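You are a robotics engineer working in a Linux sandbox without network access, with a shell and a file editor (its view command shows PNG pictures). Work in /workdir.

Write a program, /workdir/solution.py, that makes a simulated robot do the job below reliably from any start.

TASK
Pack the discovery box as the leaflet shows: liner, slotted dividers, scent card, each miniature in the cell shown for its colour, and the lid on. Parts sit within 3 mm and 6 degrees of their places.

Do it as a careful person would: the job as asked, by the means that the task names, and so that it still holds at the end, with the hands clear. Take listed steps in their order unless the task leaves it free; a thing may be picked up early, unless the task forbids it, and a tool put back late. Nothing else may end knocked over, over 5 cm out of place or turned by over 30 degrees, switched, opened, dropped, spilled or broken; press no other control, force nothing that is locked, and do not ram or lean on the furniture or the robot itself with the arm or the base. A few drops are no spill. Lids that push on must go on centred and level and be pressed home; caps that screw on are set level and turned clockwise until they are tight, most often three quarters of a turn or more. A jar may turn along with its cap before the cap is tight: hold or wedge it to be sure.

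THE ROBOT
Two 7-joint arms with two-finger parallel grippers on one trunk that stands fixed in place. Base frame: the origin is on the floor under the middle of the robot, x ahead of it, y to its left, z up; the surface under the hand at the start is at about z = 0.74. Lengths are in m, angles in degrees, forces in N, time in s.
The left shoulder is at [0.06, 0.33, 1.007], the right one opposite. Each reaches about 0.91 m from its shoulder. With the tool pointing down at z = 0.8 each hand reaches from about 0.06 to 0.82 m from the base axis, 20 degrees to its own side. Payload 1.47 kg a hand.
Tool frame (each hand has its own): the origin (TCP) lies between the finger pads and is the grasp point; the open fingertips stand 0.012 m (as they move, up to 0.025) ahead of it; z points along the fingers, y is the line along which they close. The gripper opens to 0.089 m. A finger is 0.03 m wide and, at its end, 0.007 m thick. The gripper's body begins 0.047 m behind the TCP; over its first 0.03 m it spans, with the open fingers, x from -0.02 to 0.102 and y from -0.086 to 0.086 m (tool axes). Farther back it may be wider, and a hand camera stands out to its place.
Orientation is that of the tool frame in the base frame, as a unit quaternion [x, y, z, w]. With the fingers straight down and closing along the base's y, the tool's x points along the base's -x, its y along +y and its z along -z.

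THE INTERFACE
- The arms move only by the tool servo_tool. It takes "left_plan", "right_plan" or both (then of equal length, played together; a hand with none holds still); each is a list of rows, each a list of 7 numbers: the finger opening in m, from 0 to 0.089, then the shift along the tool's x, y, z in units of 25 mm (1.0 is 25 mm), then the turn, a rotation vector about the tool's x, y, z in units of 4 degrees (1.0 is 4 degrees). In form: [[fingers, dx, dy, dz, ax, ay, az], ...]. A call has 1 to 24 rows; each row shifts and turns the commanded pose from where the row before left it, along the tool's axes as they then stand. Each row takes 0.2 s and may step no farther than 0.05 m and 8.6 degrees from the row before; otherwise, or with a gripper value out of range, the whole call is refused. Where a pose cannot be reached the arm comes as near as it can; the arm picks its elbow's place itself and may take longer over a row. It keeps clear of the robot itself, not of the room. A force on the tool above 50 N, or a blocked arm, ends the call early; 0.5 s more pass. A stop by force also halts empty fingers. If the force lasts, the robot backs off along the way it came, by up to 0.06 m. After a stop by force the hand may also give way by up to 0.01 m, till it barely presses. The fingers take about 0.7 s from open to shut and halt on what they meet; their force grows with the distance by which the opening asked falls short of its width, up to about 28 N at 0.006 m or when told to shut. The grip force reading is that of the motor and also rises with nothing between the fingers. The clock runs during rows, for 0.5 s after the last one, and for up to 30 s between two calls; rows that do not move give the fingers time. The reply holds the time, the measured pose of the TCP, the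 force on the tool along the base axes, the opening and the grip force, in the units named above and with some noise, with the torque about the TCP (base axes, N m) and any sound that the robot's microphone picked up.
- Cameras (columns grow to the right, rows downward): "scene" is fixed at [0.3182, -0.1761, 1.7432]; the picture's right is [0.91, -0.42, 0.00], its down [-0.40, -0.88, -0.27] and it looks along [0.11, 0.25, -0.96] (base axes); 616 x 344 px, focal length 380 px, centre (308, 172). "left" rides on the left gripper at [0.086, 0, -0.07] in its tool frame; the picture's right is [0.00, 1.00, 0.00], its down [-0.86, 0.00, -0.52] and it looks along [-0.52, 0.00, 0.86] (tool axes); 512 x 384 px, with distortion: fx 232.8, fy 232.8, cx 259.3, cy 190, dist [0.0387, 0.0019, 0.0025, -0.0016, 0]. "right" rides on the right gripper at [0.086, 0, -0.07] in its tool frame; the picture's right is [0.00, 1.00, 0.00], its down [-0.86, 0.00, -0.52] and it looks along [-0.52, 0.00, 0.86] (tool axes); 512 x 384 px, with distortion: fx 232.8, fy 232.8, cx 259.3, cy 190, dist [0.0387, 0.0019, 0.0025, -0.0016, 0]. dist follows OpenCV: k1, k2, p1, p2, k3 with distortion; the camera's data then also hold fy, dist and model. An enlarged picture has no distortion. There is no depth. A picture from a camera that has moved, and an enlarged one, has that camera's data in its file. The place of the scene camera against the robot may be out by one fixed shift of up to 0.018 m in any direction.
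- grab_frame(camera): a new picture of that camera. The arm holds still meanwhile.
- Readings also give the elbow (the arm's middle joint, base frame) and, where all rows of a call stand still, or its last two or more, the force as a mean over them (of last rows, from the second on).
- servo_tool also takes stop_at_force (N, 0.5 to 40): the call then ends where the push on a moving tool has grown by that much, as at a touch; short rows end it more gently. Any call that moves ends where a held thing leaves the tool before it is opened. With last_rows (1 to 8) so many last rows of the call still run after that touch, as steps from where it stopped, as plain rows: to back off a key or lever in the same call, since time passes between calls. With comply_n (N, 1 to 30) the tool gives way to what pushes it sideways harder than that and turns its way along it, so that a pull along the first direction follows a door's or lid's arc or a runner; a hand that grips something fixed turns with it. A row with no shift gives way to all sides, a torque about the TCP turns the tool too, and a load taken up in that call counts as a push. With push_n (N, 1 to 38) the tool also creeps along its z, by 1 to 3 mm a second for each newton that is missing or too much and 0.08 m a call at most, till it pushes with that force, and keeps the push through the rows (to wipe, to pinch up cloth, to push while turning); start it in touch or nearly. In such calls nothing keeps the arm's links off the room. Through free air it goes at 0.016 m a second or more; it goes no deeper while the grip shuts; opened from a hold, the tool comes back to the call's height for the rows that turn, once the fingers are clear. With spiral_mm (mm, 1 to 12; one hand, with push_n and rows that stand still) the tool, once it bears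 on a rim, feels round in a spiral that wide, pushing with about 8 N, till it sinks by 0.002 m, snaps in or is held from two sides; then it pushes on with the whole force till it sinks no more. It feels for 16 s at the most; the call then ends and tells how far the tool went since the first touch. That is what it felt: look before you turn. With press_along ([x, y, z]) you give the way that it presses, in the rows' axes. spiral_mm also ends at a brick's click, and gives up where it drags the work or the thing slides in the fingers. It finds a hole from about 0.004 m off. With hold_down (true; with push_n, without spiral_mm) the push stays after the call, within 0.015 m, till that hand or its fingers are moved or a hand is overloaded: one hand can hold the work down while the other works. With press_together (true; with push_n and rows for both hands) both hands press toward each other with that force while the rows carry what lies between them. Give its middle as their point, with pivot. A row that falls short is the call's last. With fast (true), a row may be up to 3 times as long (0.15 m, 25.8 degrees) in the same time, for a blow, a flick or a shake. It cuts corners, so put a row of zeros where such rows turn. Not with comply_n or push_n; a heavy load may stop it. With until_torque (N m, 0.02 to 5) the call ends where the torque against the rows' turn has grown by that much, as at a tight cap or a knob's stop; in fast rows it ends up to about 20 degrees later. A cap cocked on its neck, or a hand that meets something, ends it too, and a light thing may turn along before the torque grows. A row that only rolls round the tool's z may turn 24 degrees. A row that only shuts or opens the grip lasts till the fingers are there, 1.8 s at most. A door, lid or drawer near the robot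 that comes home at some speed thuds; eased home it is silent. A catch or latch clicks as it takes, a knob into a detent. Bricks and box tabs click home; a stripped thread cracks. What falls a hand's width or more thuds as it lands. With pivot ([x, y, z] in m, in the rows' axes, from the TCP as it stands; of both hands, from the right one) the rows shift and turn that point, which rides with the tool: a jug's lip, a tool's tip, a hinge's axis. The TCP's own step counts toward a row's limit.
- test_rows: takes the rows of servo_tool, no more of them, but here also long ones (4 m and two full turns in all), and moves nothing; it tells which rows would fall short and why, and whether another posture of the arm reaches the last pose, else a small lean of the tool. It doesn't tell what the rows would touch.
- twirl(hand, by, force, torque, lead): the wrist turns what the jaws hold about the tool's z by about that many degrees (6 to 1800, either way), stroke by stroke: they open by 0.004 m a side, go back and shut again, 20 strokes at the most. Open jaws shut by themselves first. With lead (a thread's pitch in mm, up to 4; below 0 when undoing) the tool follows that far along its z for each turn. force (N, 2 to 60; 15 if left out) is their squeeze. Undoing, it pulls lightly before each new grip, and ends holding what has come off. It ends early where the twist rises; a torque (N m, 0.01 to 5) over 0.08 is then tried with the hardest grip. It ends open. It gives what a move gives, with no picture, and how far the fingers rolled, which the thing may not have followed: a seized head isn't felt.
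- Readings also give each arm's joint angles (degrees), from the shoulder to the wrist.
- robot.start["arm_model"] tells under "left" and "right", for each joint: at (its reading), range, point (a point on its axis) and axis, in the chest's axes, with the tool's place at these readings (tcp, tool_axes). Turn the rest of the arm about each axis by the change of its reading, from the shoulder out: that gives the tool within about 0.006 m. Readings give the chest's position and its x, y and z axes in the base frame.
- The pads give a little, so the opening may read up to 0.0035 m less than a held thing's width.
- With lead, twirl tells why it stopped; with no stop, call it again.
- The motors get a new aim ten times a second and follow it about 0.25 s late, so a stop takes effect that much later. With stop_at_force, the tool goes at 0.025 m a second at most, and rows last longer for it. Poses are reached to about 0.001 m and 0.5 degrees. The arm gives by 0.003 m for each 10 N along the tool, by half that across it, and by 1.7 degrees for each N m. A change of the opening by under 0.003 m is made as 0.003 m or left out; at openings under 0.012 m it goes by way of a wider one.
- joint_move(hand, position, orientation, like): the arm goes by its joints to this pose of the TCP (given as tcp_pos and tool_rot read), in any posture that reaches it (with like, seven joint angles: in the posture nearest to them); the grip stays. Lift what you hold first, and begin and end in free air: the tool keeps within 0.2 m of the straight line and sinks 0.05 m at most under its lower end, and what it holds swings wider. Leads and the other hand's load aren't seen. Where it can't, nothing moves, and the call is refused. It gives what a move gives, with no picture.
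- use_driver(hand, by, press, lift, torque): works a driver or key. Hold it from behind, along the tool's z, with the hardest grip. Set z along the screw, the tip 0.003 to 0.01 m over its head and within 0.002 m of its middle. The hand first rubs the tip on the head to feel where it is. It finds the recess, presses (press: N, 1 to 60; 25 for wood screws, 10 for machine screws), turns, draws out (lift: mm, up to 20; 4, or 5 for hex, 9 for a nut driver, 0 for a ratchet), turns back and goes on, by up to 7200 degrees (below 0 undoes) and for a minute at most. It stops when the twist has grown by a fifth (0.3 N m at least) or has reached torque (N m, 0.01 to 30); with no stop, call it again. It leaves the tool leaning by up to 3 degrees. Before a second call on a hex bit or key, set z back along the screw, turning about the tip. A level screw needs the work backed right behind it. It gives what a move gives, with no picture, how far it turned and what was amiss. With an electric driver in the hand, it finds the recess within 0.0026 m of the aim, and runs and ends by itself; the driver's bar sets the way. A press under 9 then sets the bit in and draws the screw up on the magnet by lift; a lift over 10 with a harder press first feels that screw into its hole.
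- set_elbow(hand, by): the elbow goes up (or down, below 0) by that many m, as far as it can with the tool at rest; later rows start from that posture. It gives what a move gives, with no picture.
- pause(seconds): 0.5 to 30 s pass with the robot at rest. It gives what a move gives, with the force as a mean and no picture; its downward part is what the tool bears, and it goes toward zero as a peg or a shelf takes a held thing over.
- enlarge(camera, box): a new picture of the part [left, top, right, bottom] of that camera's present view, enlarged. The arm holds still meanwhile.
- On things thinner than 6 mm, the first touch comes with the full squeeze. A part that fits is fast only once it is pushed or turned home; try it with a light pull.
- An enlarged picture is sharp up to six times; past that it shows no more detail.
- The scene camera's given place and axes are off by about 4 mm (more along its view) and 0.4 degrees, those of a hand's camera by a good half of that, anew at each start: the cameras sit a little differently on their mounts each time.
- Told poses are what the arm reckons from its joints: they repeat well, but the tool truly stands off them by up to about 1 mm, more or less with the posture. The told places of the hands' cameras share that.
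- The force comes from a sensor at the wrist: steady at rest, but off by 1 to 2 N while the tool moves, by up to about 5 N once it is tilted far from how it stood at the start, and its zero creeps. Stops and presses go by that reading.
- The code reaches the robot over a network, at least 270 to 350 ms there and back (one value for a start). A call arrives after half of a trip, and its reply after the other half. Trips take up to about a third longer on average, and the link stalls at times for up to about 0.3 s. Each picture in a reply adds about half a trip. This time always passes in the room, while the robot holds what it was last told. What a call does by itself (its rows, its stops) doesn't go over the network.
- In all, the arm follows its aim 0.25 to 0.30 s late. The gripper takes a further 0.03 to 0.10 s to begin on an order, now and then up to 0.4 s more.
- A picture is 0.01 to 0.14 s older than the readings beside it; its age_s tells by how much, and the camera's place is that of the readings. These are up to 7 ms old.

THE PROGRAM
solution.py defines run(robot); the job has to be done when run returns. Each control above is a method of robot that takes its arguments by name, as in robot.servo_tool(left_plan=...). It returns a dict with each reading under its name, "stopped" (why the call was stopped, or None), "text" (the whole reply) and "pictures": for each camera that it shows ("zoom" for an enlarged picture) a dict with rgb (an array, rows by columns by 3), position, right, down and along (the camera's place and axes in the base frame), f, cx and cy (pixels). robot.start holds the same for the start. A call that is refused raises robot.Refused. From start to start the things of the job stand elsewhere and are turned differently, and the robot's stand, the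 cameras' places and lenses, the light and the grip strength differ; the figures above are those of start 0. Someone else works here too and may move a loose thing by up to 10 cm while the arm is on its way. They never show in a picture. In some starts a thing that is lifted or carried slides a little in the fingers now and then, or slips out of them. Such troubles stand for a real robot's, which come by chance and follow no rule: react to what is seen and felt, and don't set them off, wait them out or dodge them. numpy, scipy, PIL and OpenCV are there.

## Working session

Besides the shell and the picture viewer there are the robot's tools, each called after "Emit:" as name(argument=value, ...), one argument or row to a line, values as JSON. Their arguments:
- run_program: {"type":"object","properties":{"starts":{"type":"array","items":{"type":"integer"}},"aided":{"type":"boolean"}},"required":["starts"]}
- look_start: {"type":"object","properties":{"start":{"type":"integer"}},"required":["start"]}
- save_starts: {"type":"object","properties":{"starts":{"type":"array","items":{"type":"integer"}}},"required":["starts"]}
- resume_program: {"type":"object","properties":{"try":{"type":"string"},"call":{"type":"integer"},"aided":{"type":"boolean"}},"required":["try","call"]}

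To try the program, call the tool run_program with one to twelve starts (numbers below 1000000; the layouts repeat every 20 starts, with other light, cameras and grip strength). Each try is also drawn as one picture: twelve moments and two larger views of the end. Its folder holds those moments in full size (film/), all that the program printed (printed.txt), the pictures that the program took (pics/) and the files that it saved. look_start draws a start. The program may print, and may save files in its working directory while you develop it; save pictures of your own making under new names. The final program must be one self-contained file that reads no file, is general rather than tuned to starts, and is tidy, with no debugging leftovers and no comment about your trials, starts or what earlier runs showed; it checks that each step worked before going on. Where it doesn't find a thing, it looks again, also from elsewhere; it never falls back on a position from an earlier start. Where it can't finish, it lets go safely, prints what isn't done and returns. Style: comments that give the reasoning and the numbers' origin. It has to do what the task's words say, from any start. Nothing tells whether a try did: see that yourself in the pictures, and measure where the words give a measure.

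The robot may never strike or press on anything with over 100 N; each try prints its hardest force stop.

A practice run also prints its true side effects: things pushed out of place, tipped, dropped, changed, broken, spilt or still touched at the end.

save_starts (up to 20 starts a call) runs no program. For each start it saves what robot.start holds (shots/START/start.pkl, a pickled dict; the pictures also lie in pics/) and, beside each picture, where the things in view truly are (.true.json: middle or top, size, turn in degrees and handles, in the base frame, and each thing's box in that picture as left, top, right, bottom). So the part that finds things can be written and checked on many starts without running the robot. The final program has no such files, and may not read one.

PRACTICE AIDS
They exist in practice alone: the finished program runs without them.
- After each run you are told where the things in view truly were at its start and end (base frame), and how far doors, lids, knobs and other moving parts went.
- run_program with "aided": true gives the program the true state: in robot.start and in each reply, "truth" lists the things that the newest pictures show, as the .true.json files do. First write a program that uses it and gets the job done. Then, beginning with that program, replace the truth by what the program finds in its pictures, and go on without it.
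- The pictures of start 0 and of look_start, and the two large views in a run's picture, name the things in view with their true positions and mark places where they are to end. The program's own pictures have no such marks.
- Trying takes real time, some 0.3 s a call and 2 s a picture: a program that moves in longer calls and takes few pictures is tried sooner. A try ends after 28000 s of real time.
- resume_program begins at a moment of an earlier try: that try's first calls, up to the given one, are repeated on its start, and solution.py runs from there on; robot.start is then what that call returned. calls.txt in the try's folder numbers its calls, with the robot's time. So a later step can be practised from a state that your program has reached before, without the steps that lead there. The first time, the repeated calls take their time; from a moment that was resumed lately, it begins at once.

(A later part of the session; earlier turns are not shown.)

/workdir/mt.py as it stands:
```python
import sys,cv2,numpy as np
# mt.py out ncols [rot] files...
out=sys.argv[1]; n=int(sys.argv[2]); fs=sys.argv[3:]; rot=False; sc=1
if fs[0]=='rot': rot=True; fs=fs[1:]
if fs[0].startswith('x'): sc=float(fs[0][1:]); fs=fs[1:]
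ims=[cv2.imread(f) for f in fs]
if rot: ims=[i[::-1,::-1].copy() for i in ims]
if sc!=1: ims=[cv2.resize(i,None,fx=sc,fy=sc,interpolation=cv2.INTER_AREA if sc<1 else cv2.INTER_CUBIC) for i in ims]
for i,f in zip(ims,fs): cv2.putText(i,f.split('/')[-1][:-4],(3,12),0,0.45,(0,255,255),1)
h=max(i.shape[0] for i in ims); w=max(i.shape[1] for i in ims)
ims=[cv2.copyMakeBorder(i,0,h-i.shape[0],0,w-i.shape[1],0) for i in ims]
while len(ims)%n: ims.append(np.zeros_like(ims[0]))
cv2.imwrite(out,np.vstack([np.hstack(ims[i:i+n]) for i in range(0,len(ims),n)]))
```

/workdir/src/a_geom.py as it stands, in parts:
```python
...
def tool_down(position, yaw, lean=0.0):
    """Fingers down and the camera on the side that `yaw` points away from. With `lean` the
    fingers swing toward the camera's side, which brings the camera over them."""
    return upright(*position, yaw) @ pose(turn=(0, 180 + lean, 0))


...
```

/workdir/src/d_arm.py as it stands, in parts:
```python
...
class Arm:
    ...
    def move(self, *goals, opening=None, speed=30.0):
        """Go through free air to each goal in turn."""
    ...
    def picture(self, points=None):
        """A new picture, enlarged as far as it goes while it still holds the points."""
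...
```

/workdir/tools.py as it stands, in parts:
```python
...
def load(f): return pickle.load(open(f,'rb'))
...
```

View /workdir/v/a.png

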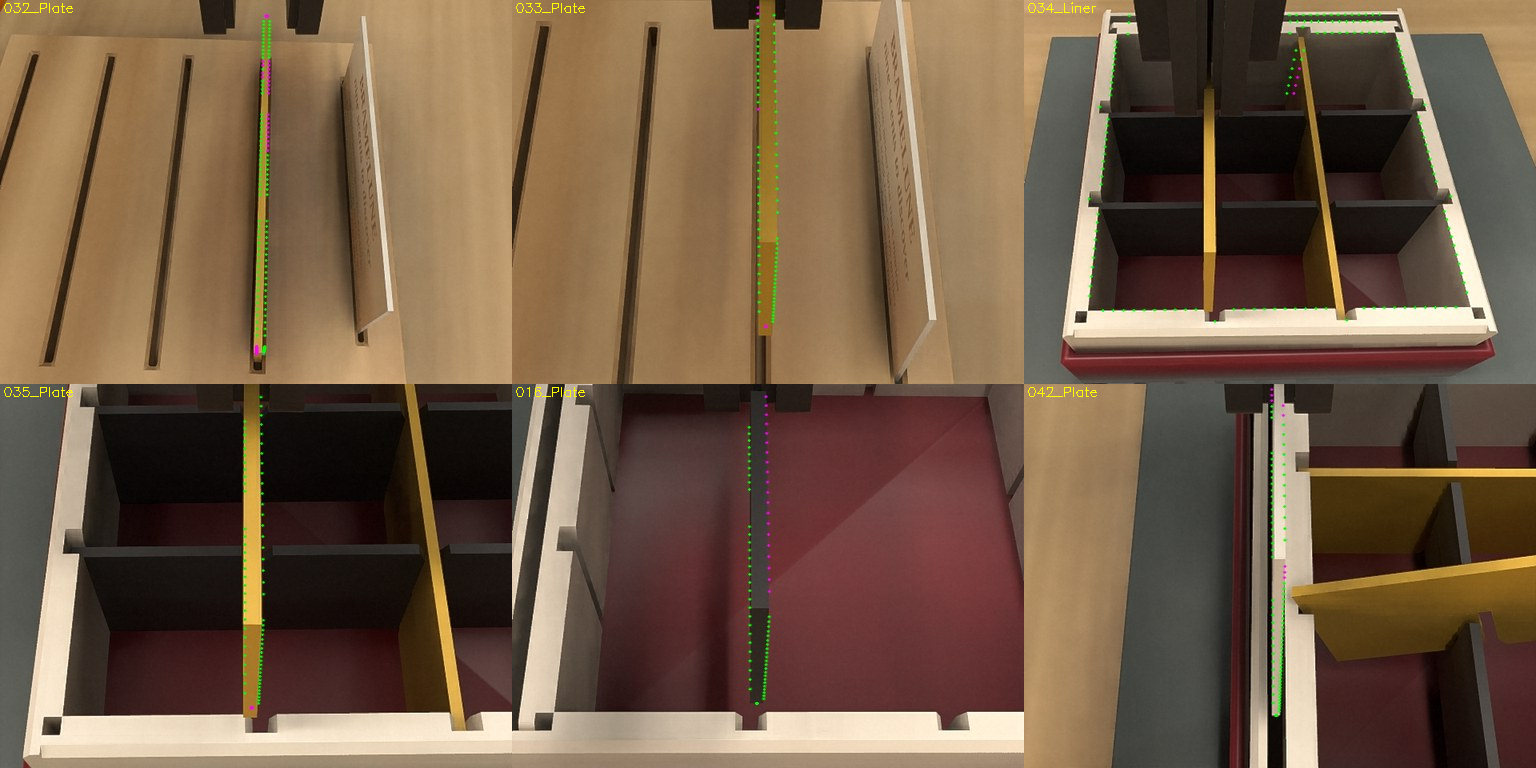

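```bash
cd /workdir; cat > exp2.py <<'EOF'

def run(robot):
    L,R=Arm(robot,'left'),Arm(robot,'right')
    park=lambda A:tool_down((330,400*A.mirror,1060),180)
    for A in (R,L):
        A.move(park(A),speed=33)
    for A in (L,R):
        m=A.mirror
        for (x,y,lean) in ((380,270,20),(630,250,30),(500,0,25+10*m)):
            A.move(tool_down((x,y*m,1070),180,lean),speed=33); A.picture()
        if m==1:
            A.move(tool_down((480,120,1070),180,65),speed=33); A.picture()
        A.move(park(A),speed=33)
        print(A.joints)
EOF
cat src/a_geom.py src/b_shapes.py src/c_vision.py src/d_arm.py exp2.py > solution.py
```

```text
(no output)
```

Emit:
run_program(
  starts=[20,21],
  aided=true,
)

```text
start 20: the program ran to its end; ended at 46 s after 20 calls; force stops 0; side effects: none; picture: runs/008_start20/film.png
truly, at the start (base frame, m): discovery box middle [0.648, 0.092, 0.757], turned -172.0 degrees; grooved liner middle [0.612, 0.28, 0.76], turned -10.0 degrees; black divider middle [0.363, 0.309, 0.77], turned -104.0 degrees; yellow divider middle [0.421, 0.294, 0.77], turned -104.0 degrees; black divider middle [0.392, 0.302, 0.77], turned -104.0 degrees; yellow divider middle [0.45, 0.287, 0.77], turned -104.0 degrees; scent card middle [0.479, 0.28, 0.773], turned -104.0 degrees; red miniature middle [0.516, 0.017, 0.77], turned 99.0 degrees; orange miniature middle [0.541, -0.157, 0.768], turned -18.0 degrees; yellow miniature middle [0.485, -0.199, 0.768], turned -111.0 degrees; green miniature middle [0.592, -0.338, 0.768], turned 66.0 degrees; teal miniature middle [0.721, -0.145, 0.768], turned 131.0 degrees; blue miniature middle [0.534, -0.074, 0.768], turned -143.0 degrees; purple miniature middle [0.48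, -0.317, 0.768], turned -172.0 degrees; pink miniature middle [0.531, 0.112, 0.77], turned 87.0 degrees; white miniature middle [0.431, -0.247, 0.768], turned 133.0 degrees
truly, at the end (base frame, m): discovery box middle [0.648, 0.092, 0.757], turned -172.0 degrees; grooved liner middle [0.612, 0.28, 0.76], turned -10.0 degrees; black divider middle [0.363, 0.309, 0.77], turned -104.0 degrees; yellow divider middle [0.421, 0.294, 0.77], turned -104.0 degrees; black divider middle [0.392, 0.302, 0.77], turned -104.0 degrees; yellow divider middle [0.45, 0.287, 0.77], turned -104.0 degrees; scent card middle [0.479, 0.28, 0.773], turned -104.0 degrees; red miniature middle [0.516, 0.017, 0.77], turned 99.0 degrees; orange miniature middle [0.541, -0.157, 0.768], turned -18.0 degrees; yellow miniature middle [0.485, -0.199, 0.768], turned -111.0 degrees; green miniature middle [0.592, -0.338, 0.768], turned 66.0 degrees; teal miniature middle [0.721, -0.145, 0.768], turned 131.0 degrees; purple miniature middle [0.48, -0.317, 0.768], turned -172.0 degrees; pink miniature middle [0.531, 0.112, 0.77], turned 87.0 degrees; white miniature middle [0.431, -0.247, 0.768], turned 133.0 degrees; ribboned lid middle [0.393, -0.039, 0.77], turned 74.0 degrees
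[22.5, -44.9, -24.9, 134.9, -17.2, 87.2, 5.2]
[20.9, -44.9, -23.7, 135.3, -16.4, 87.1, 4.6]

start 21: the program ran to its end; ended at 45 s after 20 calls; force stops 0; side effects: none; picture: runs/008_start21/film.png
truly, at the start (base frame, m): discovery box middle [0.516, 0.072, 0.757], turned 101.0 degrees; grooved liner middle [0.543, 0.333, 0.76], turned 63.0 degrees; black divider middle [0.257, 0.246, 0.77], turned -65.0 degrees; yellow divider middle [0.312, 0.271, 0.77], turned -65.0 degrees; black divider middle [0.284, 0.258, 0.77], turned -65.0 degrees; yellow divider middle [0.339, 0.283, 0.77], turned -65.0 degrees; scent card middle [0.366, 0.296, 0.773], turned -65.0 degrees; red miniature middle [0.562, -0.103, 0.768], turned 88.0 degrees; orange miniature middle [0.504, -0.285, 0.768], turned 114.0 degrees; yellow miniature middle [0.385, 0.057, 0.77], turned 172.0 degrees; green miniature middle [0.673, -0.271, 0.768], turned -170.0 degrees; teal miniature middle [0.451, 0.184, 0.768], turned -36.0 degrees; blue miniature middle [0.275, -0.308, 0.768], turned 76.0 degrees; purple miniature middle [0.563, -0.04, 0.769], turned -28.0 degrees; pink miniature middle [0.47, -0.217, 0.768], turned -32.0 degrees; white miniature middle [0.347, -0.288, 0.768], turned -36.0 degrees
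truly, at the end (base frame, m): discovery box middle [0.516, 0.072, 0.757], turned 101.0 degrees; grooved liner middle [0.543, 0.333, 0.76], turned 63.0 degrees; black divider middle [0.257, 0.246, 0.77], turned -65.0 degrees; yellow divider middle [0.312, 0.271, 0.77], turned -65.0 degrees; black divider middle [0.284, 0.258, 0.77], turned -65.0 degrees; yellow divider middle [0.339, 0.283, 0.77], turned -65.0 degrees; scent card middle [0.366, 0.296, 0.773], turned -65.0 degrees; red miniature middle [0.562, -0.103, 0.768], turned 88.0 degrees; orange miniature middle [0.504, -0.285, 0.768], turned 114.0 degrees; yellow miniature middle [0.385, 0.057, 0.77], turned 172.0 degrees; green miniature middle [0.673, -0.271, 0.768], turned -170.0 degrees; teal miniature middle [0.451, 0.184, 0.768], turned -36.0 degrees; blue miniature middle [0.275, -0.308, 0.768], turned 76.0 degrees; purple miniature middle [0.563, -0.04, 0.769], turned -28.0 degrees; pink miniature middle [0.47, -0.217, 0.768], turned -32.0 degrees; white miniature middle [0.347, -0.288, 0.768], turned -36.0 degrees
[33.1, -49.1, -30.7, 134.6, -22.5, 89.9, 11.7]
[20.3, -44.4, -23.3, 135.0, -16.2, 86.9, 3.7]
```

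```bash
cd /workdir; ls runs; ls runs/*start20/pics
```

```text
002_start1
003_start6
004_start6
005_start6
006_start6
007_start6
008_start20
008_start21
000_left.json
000_left.png
000_right.json
000_right.png
000_scene.json
000_scene.png
008_left.json
008_left.png
011_left.json
011_left.png
014_left.json
014_left.png
016_left.json
016_left.png
020_right.json
020_right.png
023_right.json
023_right.png
025_right.json
025_right.png
```

```bash
cd /workdir; P=runs/008_start20/pics; python3 mt.py v/a.png 3 x0.9 $P/008_left.png $P/011_left.png $P/014_left.png $P/020_right.png $P/023_right.png $P/016_left.png; cat $P/008_left.json; cat runs/008_start20/calls.txt | cut -c1-150 | head -30; python3 -c "
import json
for t in json.load(open('shots/0/pics/000_scene.true.json'))['things'][:3]: print(t)"
```

```text
{"position": [0.4366, 0.2702, 1.165], "right": [0.0024, -1.0, 0.0025], "down": [-0.98, -0.0019, 0.199], "along": [-0.199, -0.003, -0.98], "f": 232.8, "cx": 259.3, "cy": 190.0, "fy": 232.8, "dist": [0.0387, 0.0019, 0.0025, -0.0016, 0], "model": "radial", "age_s": 0.035}1 5.6 s servo_tool
2 8.5 s servo_tool
3 14.2 s servo_tool
4 17.1 s servo_tool
5 19.2 s servo_tool
6 19.5 s grab_frame
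7 22.4 s servo_tool
8 22.7 s grab_frame
9 25.8 s servo_tool
10 26.1 s grab_frame
11 28.6 s servo_tool
12 29.0 s grab_frame
13 32.6 s servo_tool
14 34.7 s servo_tool
15 35.0 s grab_frame
16 37.9 s servo_tool
17 38.2 s grab_frame
18 41.2 s servo_tool
19 41.5 s grab_frame
20 45.6 s servo_tool
{'name': 'discovery box', 'centre': [0.648, 0.092, 0.757], 'size': [0.117, 0.123, 0.03], 'yaw': -172.0, 'tilt': 2, 'foot_top_z': [0.74, 0.774], 'box': [340, 109, 401, 168]}
{'name': 'grooved liner', 'centre': [0.612, 0.28, 0.76], 'size': [0.109, 0.115, 0.04], 'yaw': -10.0, 'tilt': 0, 'foot_top_z': [0.74, 0.78], 'box': [306, 62, 354, 112]}
{'name': 'black divider', 'centre': [0.363, 0.309, 0.77], 'size': [0.102, 0.002, 0.036], 'yaw': -104.0, 'tilt': 0, 'foot_top_z': [0.752, 0.788], 'box': [242, 91, 249, 128]}
```

View /workdir/v/a.png

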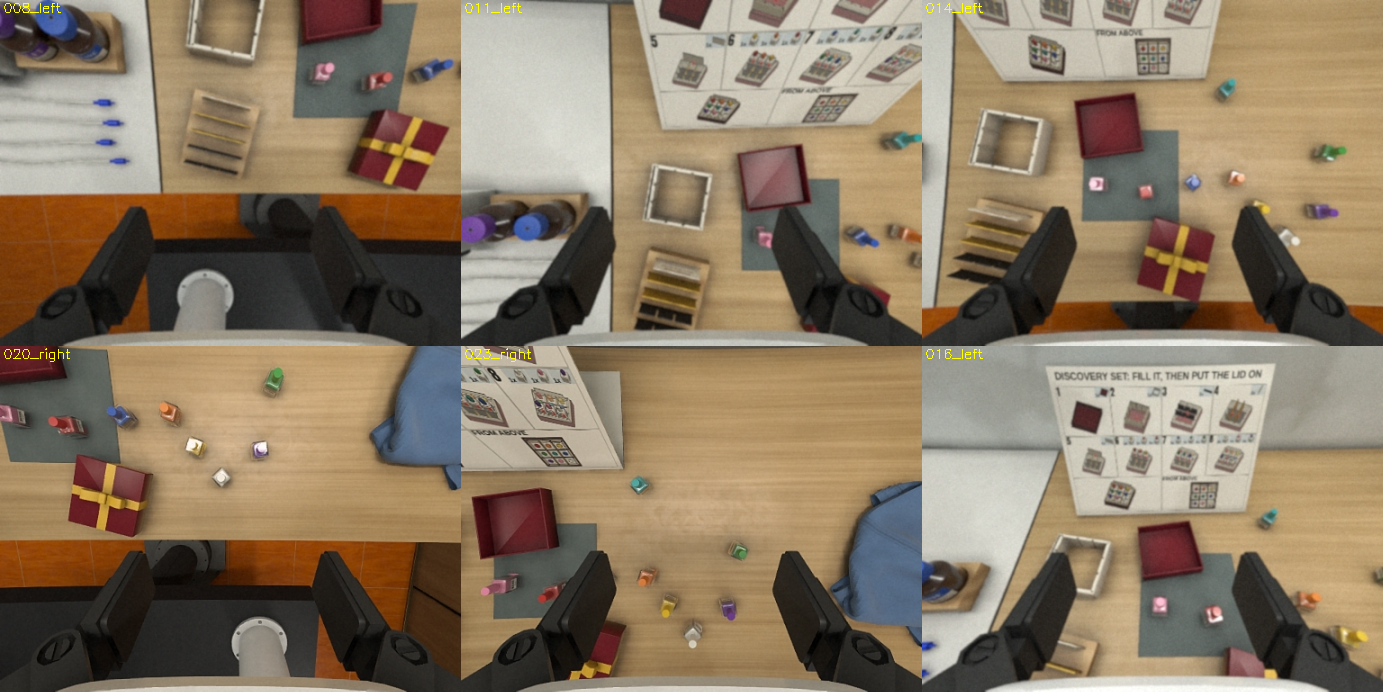

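```bash
cd /workdir; cat > exp2.py <<'EOF'

def run(robot):
    L,R=Arm(robot,'left'),Arm(robot,'right')
    park=lambda A:tool_down((330,400*A.mirror,1060),180)
    for A in (R,L):
        A.move(park(A),speed=33)
    for A in (L,R):
        m=A.mirror
        for (x,y,lean) in ((380,270,20),(630,250,30),(460+40*m,0,30+5*m)):
            A.move(tool_down((x,y*m,1070),180,lean),speed=33); A.picture()
        if m==1:
            A.move(tool_down((480,120,1070),180,65),speed=33); A.picture()
        A.move(park(A),speed=33)
EOF
cat src/a_geom.py src/b_shapes.py src/c_vision.py src/d_arm.py exp2.py > solution.py
```

```text
(no output)
```

Emit:
run_program(
  starts=[42,43,44,45,46,47,48,49,50],
  aided=true,
)

```text
start 42: the program ran to its end; ended at 45 s after 20 calls; force stops 0; side effects: none; picture: runs/009_start42/film.png
truly, at the start (base frame, m): discovery box middle [0.672, 0.069, 0.757], turned -47.0 degrees; grooved liner middle [0.681, 0.294, 0.76], turned 178.0 degrees; black divider middle [0.387, 0.3, 0.77], turned -94.0 degrees; yellow divider middle [0.447, 0.297, 0.77], turned -94.0 degrees; black divider middle [0.417, 0.298, 0.77], turned -94.0 degrees; yellow divider middle [0.477, 0.295, 0.77], turned -94.0 degrees; scent card middle [0.507, 0.293, 0.773], turned -94.0 degrees; red miniature middle [0.881, -0.165, 0.768], turned -71.0 degrees; orange miniature middle [0.403, -0.234, 0.768], turned -30.0 degrees; yellow miniature middle [0.462, -0.003, 0.768], turned -49.0 degrees; green miniature middle [0.678, -0.338, 0.768], turned 115.0 degrees; teal miniature middle [0.456, -0.142, 0.768], turned -1.0 degrees; blue miniature middle [0.576, -0.359, 0.768], turned 50.0 degrees; purple miniature middle [0.648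, -0.136, 0.768], turned -104.0 degrees; pink miniature middle [0.403, -0.122, 0.768], turned -165.0 degrees; white miniature middle [0.562, -0.265, 0.768], turned -18.0 degrees
truly, at the end (base frame, m): discovery box middle [0.672, 0.069, 0.757], turned -47.0 degrees; grooved liner middle [0.681, 0.294, 0.76], turned 178.0 degrees; black divider middle [0.387, 0.3, 0.77], turned -94.0 degrees; yellow divider middle [0.447, 0.297, 0.77], turned -94.0 degrees; black divider middle [0.417, 0.298, 0.77], turned -94.0 degrees; yellow divider middle [0.477, 0.295, 0.77], turned -94.0 degrees; scent card middle [0.507, 0.293, 0.773], turned -94.0 degrees; red miniature middle [0.881, -0.165, 0.768], turned -71.0 degrees; orange miniature middle [0.403, -0.234, 0.768], turned -30.0 degrees; yellow miniature middle [0.462, -0.003, 0.768], turned -49.0 degrees; green miniature middle [0.678, -0.338, 0.768], turned 115.0 degrees; teal miniature middle [0.456, -0.142, 0.768], turned -1.0 degrees; blue miniature middle [0.576, -0.359, 0.768], turned 50.0 degrees; purple miniature middle [0.648, -0.136, 0.768], turned -104.0 degrees; pink miniature middle [0.403, -0.122, 0.768], turned -165.0 degrees; white miniature middle [0.562, -0.265, 0.768], turned -18.0 degrees

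start 43: the program ran to its end; ended at 45 s after 20 calls; force stops 0; side effects: none; picture: runs/009_start43/film.png
truly, at the start (base frame, m): discovery box middle [0.572, -0.037, 0.757], turned 138.0 degrees; grooved liner middle [0.668, 0.187, 0.76], turned -140.0 degrees; black divider middle [0.402, 0.175, 0.77], turned -109.0 degrees; yellow divider middle [0.459, 0.156, 0.77], turned -109.0 degrees; black divider middle [0.43, 0.165, 0.77], turned -109.0 degrees; yellow divider middle [0.487, 0.146, 0.77], turned -109.0 degrees; scent card middle [0.516, 0.136, 0.773], turned -109.0 degrees; red miniature middle [0.422, -0.176, 0.768], turned -175.0 degrees; orange miniature middle [0.731, -0.235, 0.768], turned -120.0 degrees; yellow miniature middle [0.628, -0.172, 0.768], turned 116.0 degrees; green miniature middle [0.725, -0.141, 0.768], turned -12.0 degrees; teal miniature middle [0.496, -0.179, 0.768], turned 16.0 degrees; blue miniature middle [0.717, -0.043, 0.768], turned 46.0 degrees; purple miniature middle [0.451, 0.003, 0.768], turned -41.0 degrees; pink miniature middle [0.624, -0.391, 0.768], turned 115.0 degrees; white miniature middle [0.498, -0.424, 0.768], turned 65.0 degrees
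truly, at the end (base frame, m): discovery box middle [0.572, -0.037, 0.757], turned 138.0 degrees; grooved liner middle [0.668, 0.187, 0.76], turned -140.0 degrees; black divider middle [0.402, 0.175, 0.77], turned -109.0 degrees; yellow divider middle [0.459, 0.156, 0.77], turned -109.0 degrees; black divider middle [0.43, 0.165, 0.77], turned -109.0 degrees; yellow divider middle [0.487, 0.146, 0.77], turned -109.0 degrees; scent card middle [0.516, 0.136, 0.773], turned -109.0 degrees; red miniature middle [0.422, -0.176, 0.768], turned -175.0 degrees; orange miniature middle [0.731, -0.235, 0.768], turned -120.0 degrees; yellow miniature middle [0.628, -0.172, 0.768], turned 116.0 degrees; green miniature middle [0.725, -0.141, 0.768], turned -12.0 degrees; teal miniature middle [0.496, -0.179, 0.768], turned 16.0 degrees; blue miniature middle [0.717, -0.043, 0.768], turned 46.0 degrees; purple miniature middle [0.451, 0.003, 0.768], turned -41.0 degrees; pink miniature middle [0.624, -0.391, 0.768], turned 115.0 degrees; white miniature middle [0.498, -0.424, 0.768], turned 65.0 degrees

start 44: the program ran to its end; ended at 46 s after 20 calls; force stops 0; side effects: none; picture: runs/009_start44/film.png
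truly, at the start (base frame, m): discovery box middle [0.539, 0.045, 0.757], turned 169.0 degrees; grooved liner middle [0.651, 0.252, 0.76], turned 175.0 degrees; black divider middle [0.397, 0.238, 0.77], turned -77.0 degrees; yellow divider middle [0.455, 0.252, 0.77], turned -77.0 degrees; black divider middle [0.426, 0.245, 0.77], turned -77.0 degrees; yellow divider middle [0.484, 0.259, 0.77], turned -77.0 degrees; scent card middle [0.514, 0.265, 0.773], turned -77.0 degrees; red miniature middle [0.663, -0.308, 0.768], turned -174.0 degrees; orange miniature middle [0.441, -0.105, 0.769], turned -42.0 degrees; yellow miniature middle [0.37, -0.087, 0.768], turned -114.0 degrees; green miniature middle [0.474, -0.213, 0.768], turned -113.0 degrees; teal miniature middle [0.585, -0.365, 0.768], turned -100.0 degrees; blue miniature middle [0.827, -0.319, 0.768], turned 74.0 degrees; purple miniature middle [0.364, 0.042, 0.768], turned -35.0 degrees; pink miniature middle [0.623, -0.169, 0.768], turned 41.0 degrees; white miniature middle [0.533, -0.19, 0.768], turned -148.0 degrees
truly, at the end (base frame, m): discovery box middle [0.539, 0.045, 0.757], turned 169.0 degrees; grooved liner middle [0.651, 0.252, 0.76], turned 175.0 degrees; yellow divider middle [0.455, 0.252, 0.77], turned -77.0 degrees; yellow divider middle [0.484, 0.259, 0.77], turned -77.0 degrees; scent card middle [0.514, 0.265, 0.773], turned -77.0 degrees; red miniature middle [0.663, -0.308, 0.768], turned -174.0 degrees; orange miniature middle [0.441, -0.105, 0.769], turned -42.0 degrees; yellow miniature middle [0.37, -0.087, 0.768], turned -114.0 degrees; green miniature middle [0.474, -0.213, 0.768], turned -113.0 degrees; blue miniature middle [0.827, -0.319, 0.768], turned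 74.0 degrees; pink miniature middle [0.623, -0.169, 0.768], turned 41.0 degrees; white miniature middle [0.533, -0.19, 0.768], turned -148.0 degrees; ribboned lid middle [0.438, -0.365, 0.769], turned -76.0 degrees; tube connector middle [0.481, 0.459, 0.746], turned 0.0 degrees; divider rack middle [0.455, 0.252, 0.751], turned -77.0 degrees; marine feed bottle middle [0.575, 0.455, 0.795], turned -90.0 degrees

start 45: the program ran to its end; ended at 46 s after 20 calls; force stops 0; side effects: none; picture: runs/009_start45/film.png
truly, at the start (base frame, m): discovery box middle [0.58, 0.019, 0.757], turned 0.0 degrees; grooved liner middle [0.629, 0.227, 0.761], turned 48.0 degrees; black divider middle [0.364, 0.312, 0.77], turned -99.0 degrees; yellow divider middle [0.424, 0.302, 0.77], turned -99.0 degrees; black divider middle [0.394, 0.307, 0.77], turned -99.0 degrees; yellow divider middle [0.453, 0.298, 0.77], turned -99.0 degrees; scent card middle [0.483, 0.293, 0.773], turned -99.0 degrees; red miniature middle [0.643, -0.112, 0.768], turned 61.0 degrees; orange miniature middle [0.575, -0.302, 0.768], turned 151.0 degrees; yellow miniature middle [0.374, 0.0, 0.768], turned 83.0 degrees; green miniature middle [0.708, 0.087, 0.768], turned -135.0 degrees; teal miniature middle [0.509, -0.202, 0.768], turned 170.0 degrees; blue miniature middle [0.567, -0.359, 0.768], turned 44.0 degrees; purple miniature middle [0.503, 0.146, 0.77], turned -46.0 degrees; pink miniature middle [0.388, -0.062, 0.768], turned 5.0 degrees; white miniature middle [0.484, -0.03, 0.77], turned 8.0 degrees
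truly, at the end (base frame, m): discovery box middle [0.58, 0.019, 0.757], turned 0.0 degrees; grooved liner middle [0.629, 0.227, 0.761], turned 48.0 degrees; black divider middle [0.364, 0.312, 0.77], turned -99.0 degrees; yellow divider middle [0.424, 0.302, 0.77], turned -99.0 degrees; black divider middle [0.394, 0.307, 0.77], turned -99.0 degrees; yellow divider middle [0.453, 0.298, 0.77], turned -99.0 degrees; scent card middle [0.483, 0.293, 0.773], turned -99.0 degrees; red miniature middle [0.643, -0.112, 0.768], turned 61.0 degrees; orange miniature middle [0.575, -0.302, 0.768], turned 151.0 degrees; yellow miniature middle [0.374, 0.0, 0.768], turned 83.0 degrees; green miniature middle [0.708, 0.087, 0.768], turned -135.0 degrees; teal miniature middle [0.509, -0.202, 0.768], turned 170.0 degrees; blue miniature middle [0.567, -0.359, 0.768], turned 44.0 degrees; purple miniature middle [0.503, 0.146, 0.77], turned -46.0 degrees; pink miniature middle [0.388, -0.062, 0.768], turned 5.0 degrees; white miniature middle [0.484, -0.03, 0.77], turned 8.0 degrees

start 46: the program ran to its end; ended at 45 s after 20 calls; force stops 0; side effects: none; picture: runs/009_start46/film.png
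truly, at the start (base frame, m): discovery box middle [0.594, 0.088, 0.757], turned 90.0 degrees; grooved liner middle [0.636, 0.358, 0.76], turned -3.0 degrees; black divider middle [0.394, 0.328, 0.77], turned -81.0 degrees; yellow divider middle [0.454, 0.338, 0.77], turned -81.0 degrees; black divider middle [0.424, 0.333, 0.77], turned -81.0 degrees; yellow divider middle [0.483, 0.342, 0.77], turned -81.0 degrees; scent card middle [0.513, 0.347, 0.773], turned -81.0 degrees; red miniature middle [0.677, -0.201, 0.768], turned -3.0 degrees; orange miniature middle [0.769, -0.263, 0.768], turned -139.0 degrees; yellow miniature middle [0.654, -0.07, 0.768], turned 9.0 degrees; green miniature middle [0.601, -0.106, 0.768], turned -23.0 degrees; teal miniature middle [0.885, -0.141, 0.768], turned -30.0 degrees; blue miniature middle [0.406, 0.095, 0.768], turned -27.0 degrees; purple miniature middle [0.585, -0.263, 0.768], turned 150.0 degrees; pink miniature middle [0.414, 0.188, 0.768], turned 159.0 degrees; white miniature middle [0.42, 0.01, 0.768], turned -176.0 degrees
truly, at the end (base frame, m): discovery box middle [0.594, 0.088, 0.757], turned 90.0 degrees; grooved liner middle [0.636, 0.358, 0.76], turned -3.0 degrees; black divider middle [0.394, 0.328, 0.77], turned -81.0 degrees; yellow divider middle [0.454, 0.338, 0.77], turned -81.0 degrees; black divider middle [0.424, 0.333, 0.77], turned -81.0 degrees; yellow divider middle [0.483, 0.342, 0.77], turned -81.0 degrees; scent card middle [0.513, 0.347, 0.773], turned -81.0 degrees; red miniature middle [0.677, -0.201, 0.768], turned -3.0 degrees; orange miniature middle [0.769, -0.263, 0.768], turned -139.0 degrees; yellow miniature middle [0.654, -0.07, 0.768], turned 9.0 degrees; green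 miniature middle [0.601, -0.106, 0.768], turned -23.0 degrees; teal miniature middle [0.885, -0.141, 0.768], turned -30.0 degrees; blue miniature middle [0.406, 0.095, 0.768], turned -27.0 degrees; purple miniature middle [0.585, -0.263, 0.768], turned 150.0 degrees; pink miniature middle [0.414, 0.188, 0.768], turned 159.0 degrees; white miniature middle [0.42, 0.01, 0.768], turned -176.0 degrees

start 47: the program ran to its end; ended at 45 s after 20 calls; force stops 0; side effects: none; picture: runs/009_start47/film.png
truly, at the start (base frame, m): discovery box middle [0.411, 0.072, 0.756], turned -112.0 degrees; grooved liner middle [0.579, 0.312, 0.76], turned -75.0 degrees; black divider middle [0.329, 0.281, 0.77], turned -91.0 degrees; yellow divider middle [0.389, 0.279, 0.77], turned -91.0 degrees; black divider middle [0.359, 0.28, 0.77], turned -91.0 degrees; yellow divider middle [0.419, 0.279, 0.77], turned -91.0 degrees; scent card middle [0.449, 0.278, 0.773], turned -91.0 degrees; red miniature middle [0.525, 0.088, 0.77], turned -179.0 degrees; orange miniature middle [0.598, 0.152, 0.77], turned 122.0 degrees; yellow miniature middle [0.688, 0.167, 0.768], turned -38.0 degrees; green miniature middle [0.747, -0.195, 0.768], turned 79.0 degrees; teal miniature middle [0.426, -0.275, 0.768], turned -50.0 degrees; blue miniature middle [0.392, -0.21, 0.768], turned -149.0 degrees; purple miniature middle [0.541, 0.166, 0.77], turned -24.0 degrees; pink miniature middle [0.628, -0.014, 0.769], turned 21.0 degrees; white miniature middle [0.696, 0.089, 0.768], turned 6.0 degrees
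truly, at the end (base frame, m): discovery box middle [0.411, 0.072, 0.756], turned -112.0 degrees; grooved liner middle [0.579, 0.312, 0.76], turned -75.0 degrees; black divider middle [0.329, 0.281, 0.77], turned -91.0 degrees; yellow divider middle [0.389, 0.279, 0.77], turned -91.0 degrees; black divider middle [0.359, 0.28, 0.77], turned -91.0 degrees; yellow divider middle [0.419, 0.279, 0.77], turned -91.0 degrees; scent card middle [0.449, 0.278, 0.773], turned -91.0 degrees; red miniature middle [0.525, 0.088, 0.77], turned -179.0 degrees; orange miniature middle [0.598, 0.152, 0.77], turned 122.0 degrees; yellow miniature middle [0.688, 0.167, 0.768], turned -38.0 degrees; green miniature middle [0.747, -0.195, 0.768], turned 79.0 degrees; teal miniature middle [0.426, -0.275, 0.768], turned -50.0 degrees; blue miniature middle [0.392, -0.21, 0.768], turned -149.0 degrees; purple miniature middle [0.541, 0.166, 0.77], turned -24.0 degrees; pink miniature middle [0.628, -0.014, 0.769], turned 21.0 degrees; white miniature middle [0.696, 0.089, 0.768], turned 6.0 degrees

start 48: the program ran to its end; ended at 46 s after 20 calls; force stops 0; side effects: none; picture: runs/009_start48/film.png
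truly, at the start (base frame, m): discovery box middle [0.609, 0.033, 0.757], turned 144.0 degrees; grooved liner middle [0.59, 0.209, 0.76], turned 151.0 degrees; black divider middle [0.336, 0.203, 0.77], turned -93.0 degrees; yellow divider middle [0.396, 0.2, 0.77], turned -93.0 degrees; black divider middle [0.366, 0.202, 0.77], turned -93.0 degrees; yellow divider middle [0.426, 0.198, 0.77], turned -93.0 degrees; scent card middle [0.456, 0.197, 0.773], turned -93.0 degrees; red miniature middle [0.599, -0.225, 0.768], turned 83.0 degrees; orange miniature middle [0.613, -0.145, 0.77], turned 7.0 degrees; yellow miniature middle [0.382, -0.171, 0.768], turned 147.0 degrees; green miniature middle [0.342, -0.007, 0.768], turned 33.0 degrees; teal miniature middle [0.646, -0.333, 0.768], turned 27.0 degrees; blue miniature middle [0.522, -0.182, 0.768], turned 41.0 degrees; purple miniature middle [0.488, 0.036, 0.77], turned 26.0 degrees; pink miniature middle [0.467, -0.075, 0.77], turned 120.0 degrees; white miniature middle [0.568, -0.345, 0.768], turned -71.0 degrees
truly, at the end (base frame, m): discovery box middle [0.609, 0.033, 0.757], turned 144.0 degrees; grooved liner middle [0.59, 0.209, 0.76], turned 151.0 degrees; black divider middle [0.336, 0.203, 0.77], turned -93.0 degrees; yellow divider middle [0.396, 0.2, 0.77], turned -93.0 degrees; black divider middle [0.366, 0.202, 0.77], turned -93.0 degrees; yellow divider middle [0.426, 0.198, 0.77], turned -93.0 degrees; scent card middle [0.456, 0.197, 0.773], turned -93.0 degrees; red miniature middle [0.599, -0.225, 0.768], turned 83.0 degrees; orange miniature middle [0.613, -0.145, 0.77], turned 7.0 degrees; yellow miniature middle [0.382, -0.171, 0.768], turned 147.0 degrees; green miniature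 middle [0.342, -0.007, 0.768], turned 33.0 degrees; teal miniature middle [0.646, -0.333, 0.768], turned 27.0 degrees; blue miniature middle [0.522, -0.182, 0.768], turned 41.0 degrees; purple miniature middle [0.488, 0.036, 0.77], turned 26.0 degrees; pink miniature middle [0.467, -0.075, 0.77], turned 120.0 degrees; white miniature middle [0.568, -0.345, 0.768], turned -71.0 degrees

start 49: the program ran to its end; ended at 45 s after 20 calls; force stops 0; side effects: none; picture: runs/009_start49/film.png
truly, at the start (base frame, m): discovery box middle [0.663, 0.004, 0.757], turned -27.0 degrees; grooved liner middle [0.654, 0.281, 0.76], turned 134.0 degrees; black divider middle [0.389, 0.233, 0.77], turned -89.0 degrees; yellow divider middle [0.449, 0.234, 0.77], turned -89.0 degrees; black divider middle [0.419, 0.233, 0.77], turned -89.0 degrees; yellow divider middle [0.479, 0.234, 0.77], turned -89.0 degrees; scent card middle [0.509, 0.235, 0.773], turned -89.0 degrees; red miniature middle [0.569, 0.138, 0.77], turned 3.0 degrees; orange miniature middle [0.582, -0.354, 0.768], turned 149.0 degrees; yellow miniature middle [0.686, -0.132, 0.768], turned -7.0 degrees; green miniature middle [0.729, 0.141, 0.768], turned -165.0 degrees; teal miniature middle [0.459, -0.039, 0.768], turned 139.0 degrees; blue miniature middle [0.475, -0.259, 0.768], turned -23.0 degrees; purple miniature middle [0.428, 0.103, 0.768], turned 82.0 degrees; pink miniature middle [0.707, -0.279, 0.768], turned 63.0 degrees; white miniature middle [0.545, -0.057, 0.769], turned -175.0 degrees
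truly, at the end (base frame, m): discovery box middle [0.663, 0.004, 0.757], turned -27.0 degrees; grooved liner middle [0.654, 0.281, 0.76], turned 134.0 degrees; black divider middle [0.389, 0.233, 0.77], turned -89.0 degrees; yellow divider middle [0.449, 0.234, 0.77], turned -89.0 degrees; black divider middle [0.419, 0.233, 0.77], turned -89.0 degrees; yellow divider middle [0.479, 0.234, 0.77], turned -89.0 degrees; scent card middle [0.509, 0.235, 0.773], turned -89.0 degrees; red miniature middle [0.569, 0.138, 0.77], turned 3.0 degrees; orange miniature middle [0.582, -0.354, 0.768], turned 149.0 degrees; yellow miniature middle [0.686, -0.132, 0.768], turned -7.0 degrees; green miniature middle [0.729, 0.141, 0.768], turned -165.0 degrees; teal miniature middle [0.459, -0.039, 0.768], turned 139.0 degrees; blue miniature middle [0.475, -0.259, 0.768], turned -23.0 degrees; purple miniature middle [0.428, 0.103, 0.768], turned 82.0 degrees; pink miniature middle [0.707, -0.279, 0.768], turned 63.0 degrees; white miniature middle [0.545, -0.057, 0.769], turned -175.0 degrees

start 50: the program ran to its end; ended at 45 s after 20 calls; force stops 0; side effects: none; picture: runs/009_start50/film.png
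truly, at the start (base frame, m): discovery box middle [0.512, -0.085, 0.757], turned 175.0 degrees; grooved liner middle [0.647, 0.151, 0.76], turned -83.0 degrees; black divider middle [0.408, 0.115, 0.77], turned -76.0 degrees; yellow divider middle [0.467, 0.129, 0.77], turned -76.0 degrees; black divider middle [0.437, 0.122, 0.77], turned -76.0 degrees; yellow divider middle [0.496, 0.136, 0.77], turned -76.0 degrees; scent card middle [0.525, 0.143, 0.773], turned -76.0 degrees; red miniature middle [0.671, -0.259, 0.768], turned -121.0 degrees; orange miniature middle [0.826, -0.417, 0.768], turned -124.0 degrees; yellow miniature middle [0.659, -0.035, 0.77], turned -72.0 degrees; green miniature middle [0.417, -0.219, 0.768], turned 129.0 degrees; teal miniature middle [0.495, -0.219, 0.768], turned 113.0 degrees; blue miniature middle [0.77, -0.14, 0.768], turned -170.0 degrees; purple miniature middle [0.643, -0.489, 0.768], turned 138.0 degrees; pink miniature middle [0.709, -0.151, 0.769], turned -108.0 degrees; white miniature middle [0.774, -0.333, 0.768], turned 170.0 degrees
truly, at the end (base frame, m): discovery box middle [0.512, -0.085, 0.757], turned 175.0 degrees; grooved liner middle [0.647, 0.151, 0.76], turned -83.0 degrees; black divider middle [0.408, 0.115, 0.77], turned -76.0 degrees; yellow divider middle [0.467, 0.129, 0.77], turned -76.0 degrees; black divider middle [0.437, 0.122, 0.77], turned -76.0 degrees; yellow divider middle [0.496, 0.136, 0.77], turned -76.0 degrees; scent card middle [0.525, 0.143, 0.773], turned -76.0 degrees; red miniature middle [0.671, -0.259, 0.768], turned -121.0 degrees; orange miniature middle [0.826, -0.417, 0.768], turned -124.0 degrees; yellow miniature middle [0.659, -0.035, 0.77], turned -72.0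 degrees; green miniature middle [0.417, -0.219, 0.768], turned 129.0 degrees; teal miniature middle [0.495, -0.219, 0.768], turned 113.0 degrees; blue miniature middle [0.77, -0.14, 0.768], turned -170.0 degrees; purple miniature middle [0.643, -0.489, 0.768], turned 138.0 degrees; pink miniature middle [0.709, -0.151, 0.769], turned -108.0 degrees; white miniature middle [0.774, -0.333, 0.768], turned 170.0 degrees
```

```bash
cd /workdir; ls -l --time-style=full-iso runs | cut -c30-
```

```text
 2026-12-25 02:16:50.812775002 +0000 002_start1
 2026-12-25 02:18:29.960365426 +0000 003_start6
 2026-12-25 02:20:10.832369681 +0000 004_start6
 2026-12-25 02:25:02.168381969 +0000 005_start6
 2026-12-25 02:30:40.992396260 +0000 006_start6
 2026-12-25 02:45:28.260433683 +0000 007_start6
 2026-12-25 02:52:09.332450600 +0000 008_start20
 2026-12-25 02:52:09.160450593 +0000 008_start21
 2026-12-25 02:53:54.788455048 +0000 009_start42
 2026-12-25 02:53:51.128454894 +0000 009_start43
 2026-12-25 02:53:49.288454816 +0000 009_start44
 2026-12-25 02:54:12.312455787 +0000 009_start45
 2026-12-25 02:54:15.632455927 +0000 009_start46
 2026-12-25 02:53:51.644454915 +0000 009_start47
 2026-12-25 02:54:18.116456032 +0000 009_start48
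 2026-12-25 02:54:22.280456208 +0000 009_start49
 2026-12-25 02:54:39.080456916 +0000 009_start50
```

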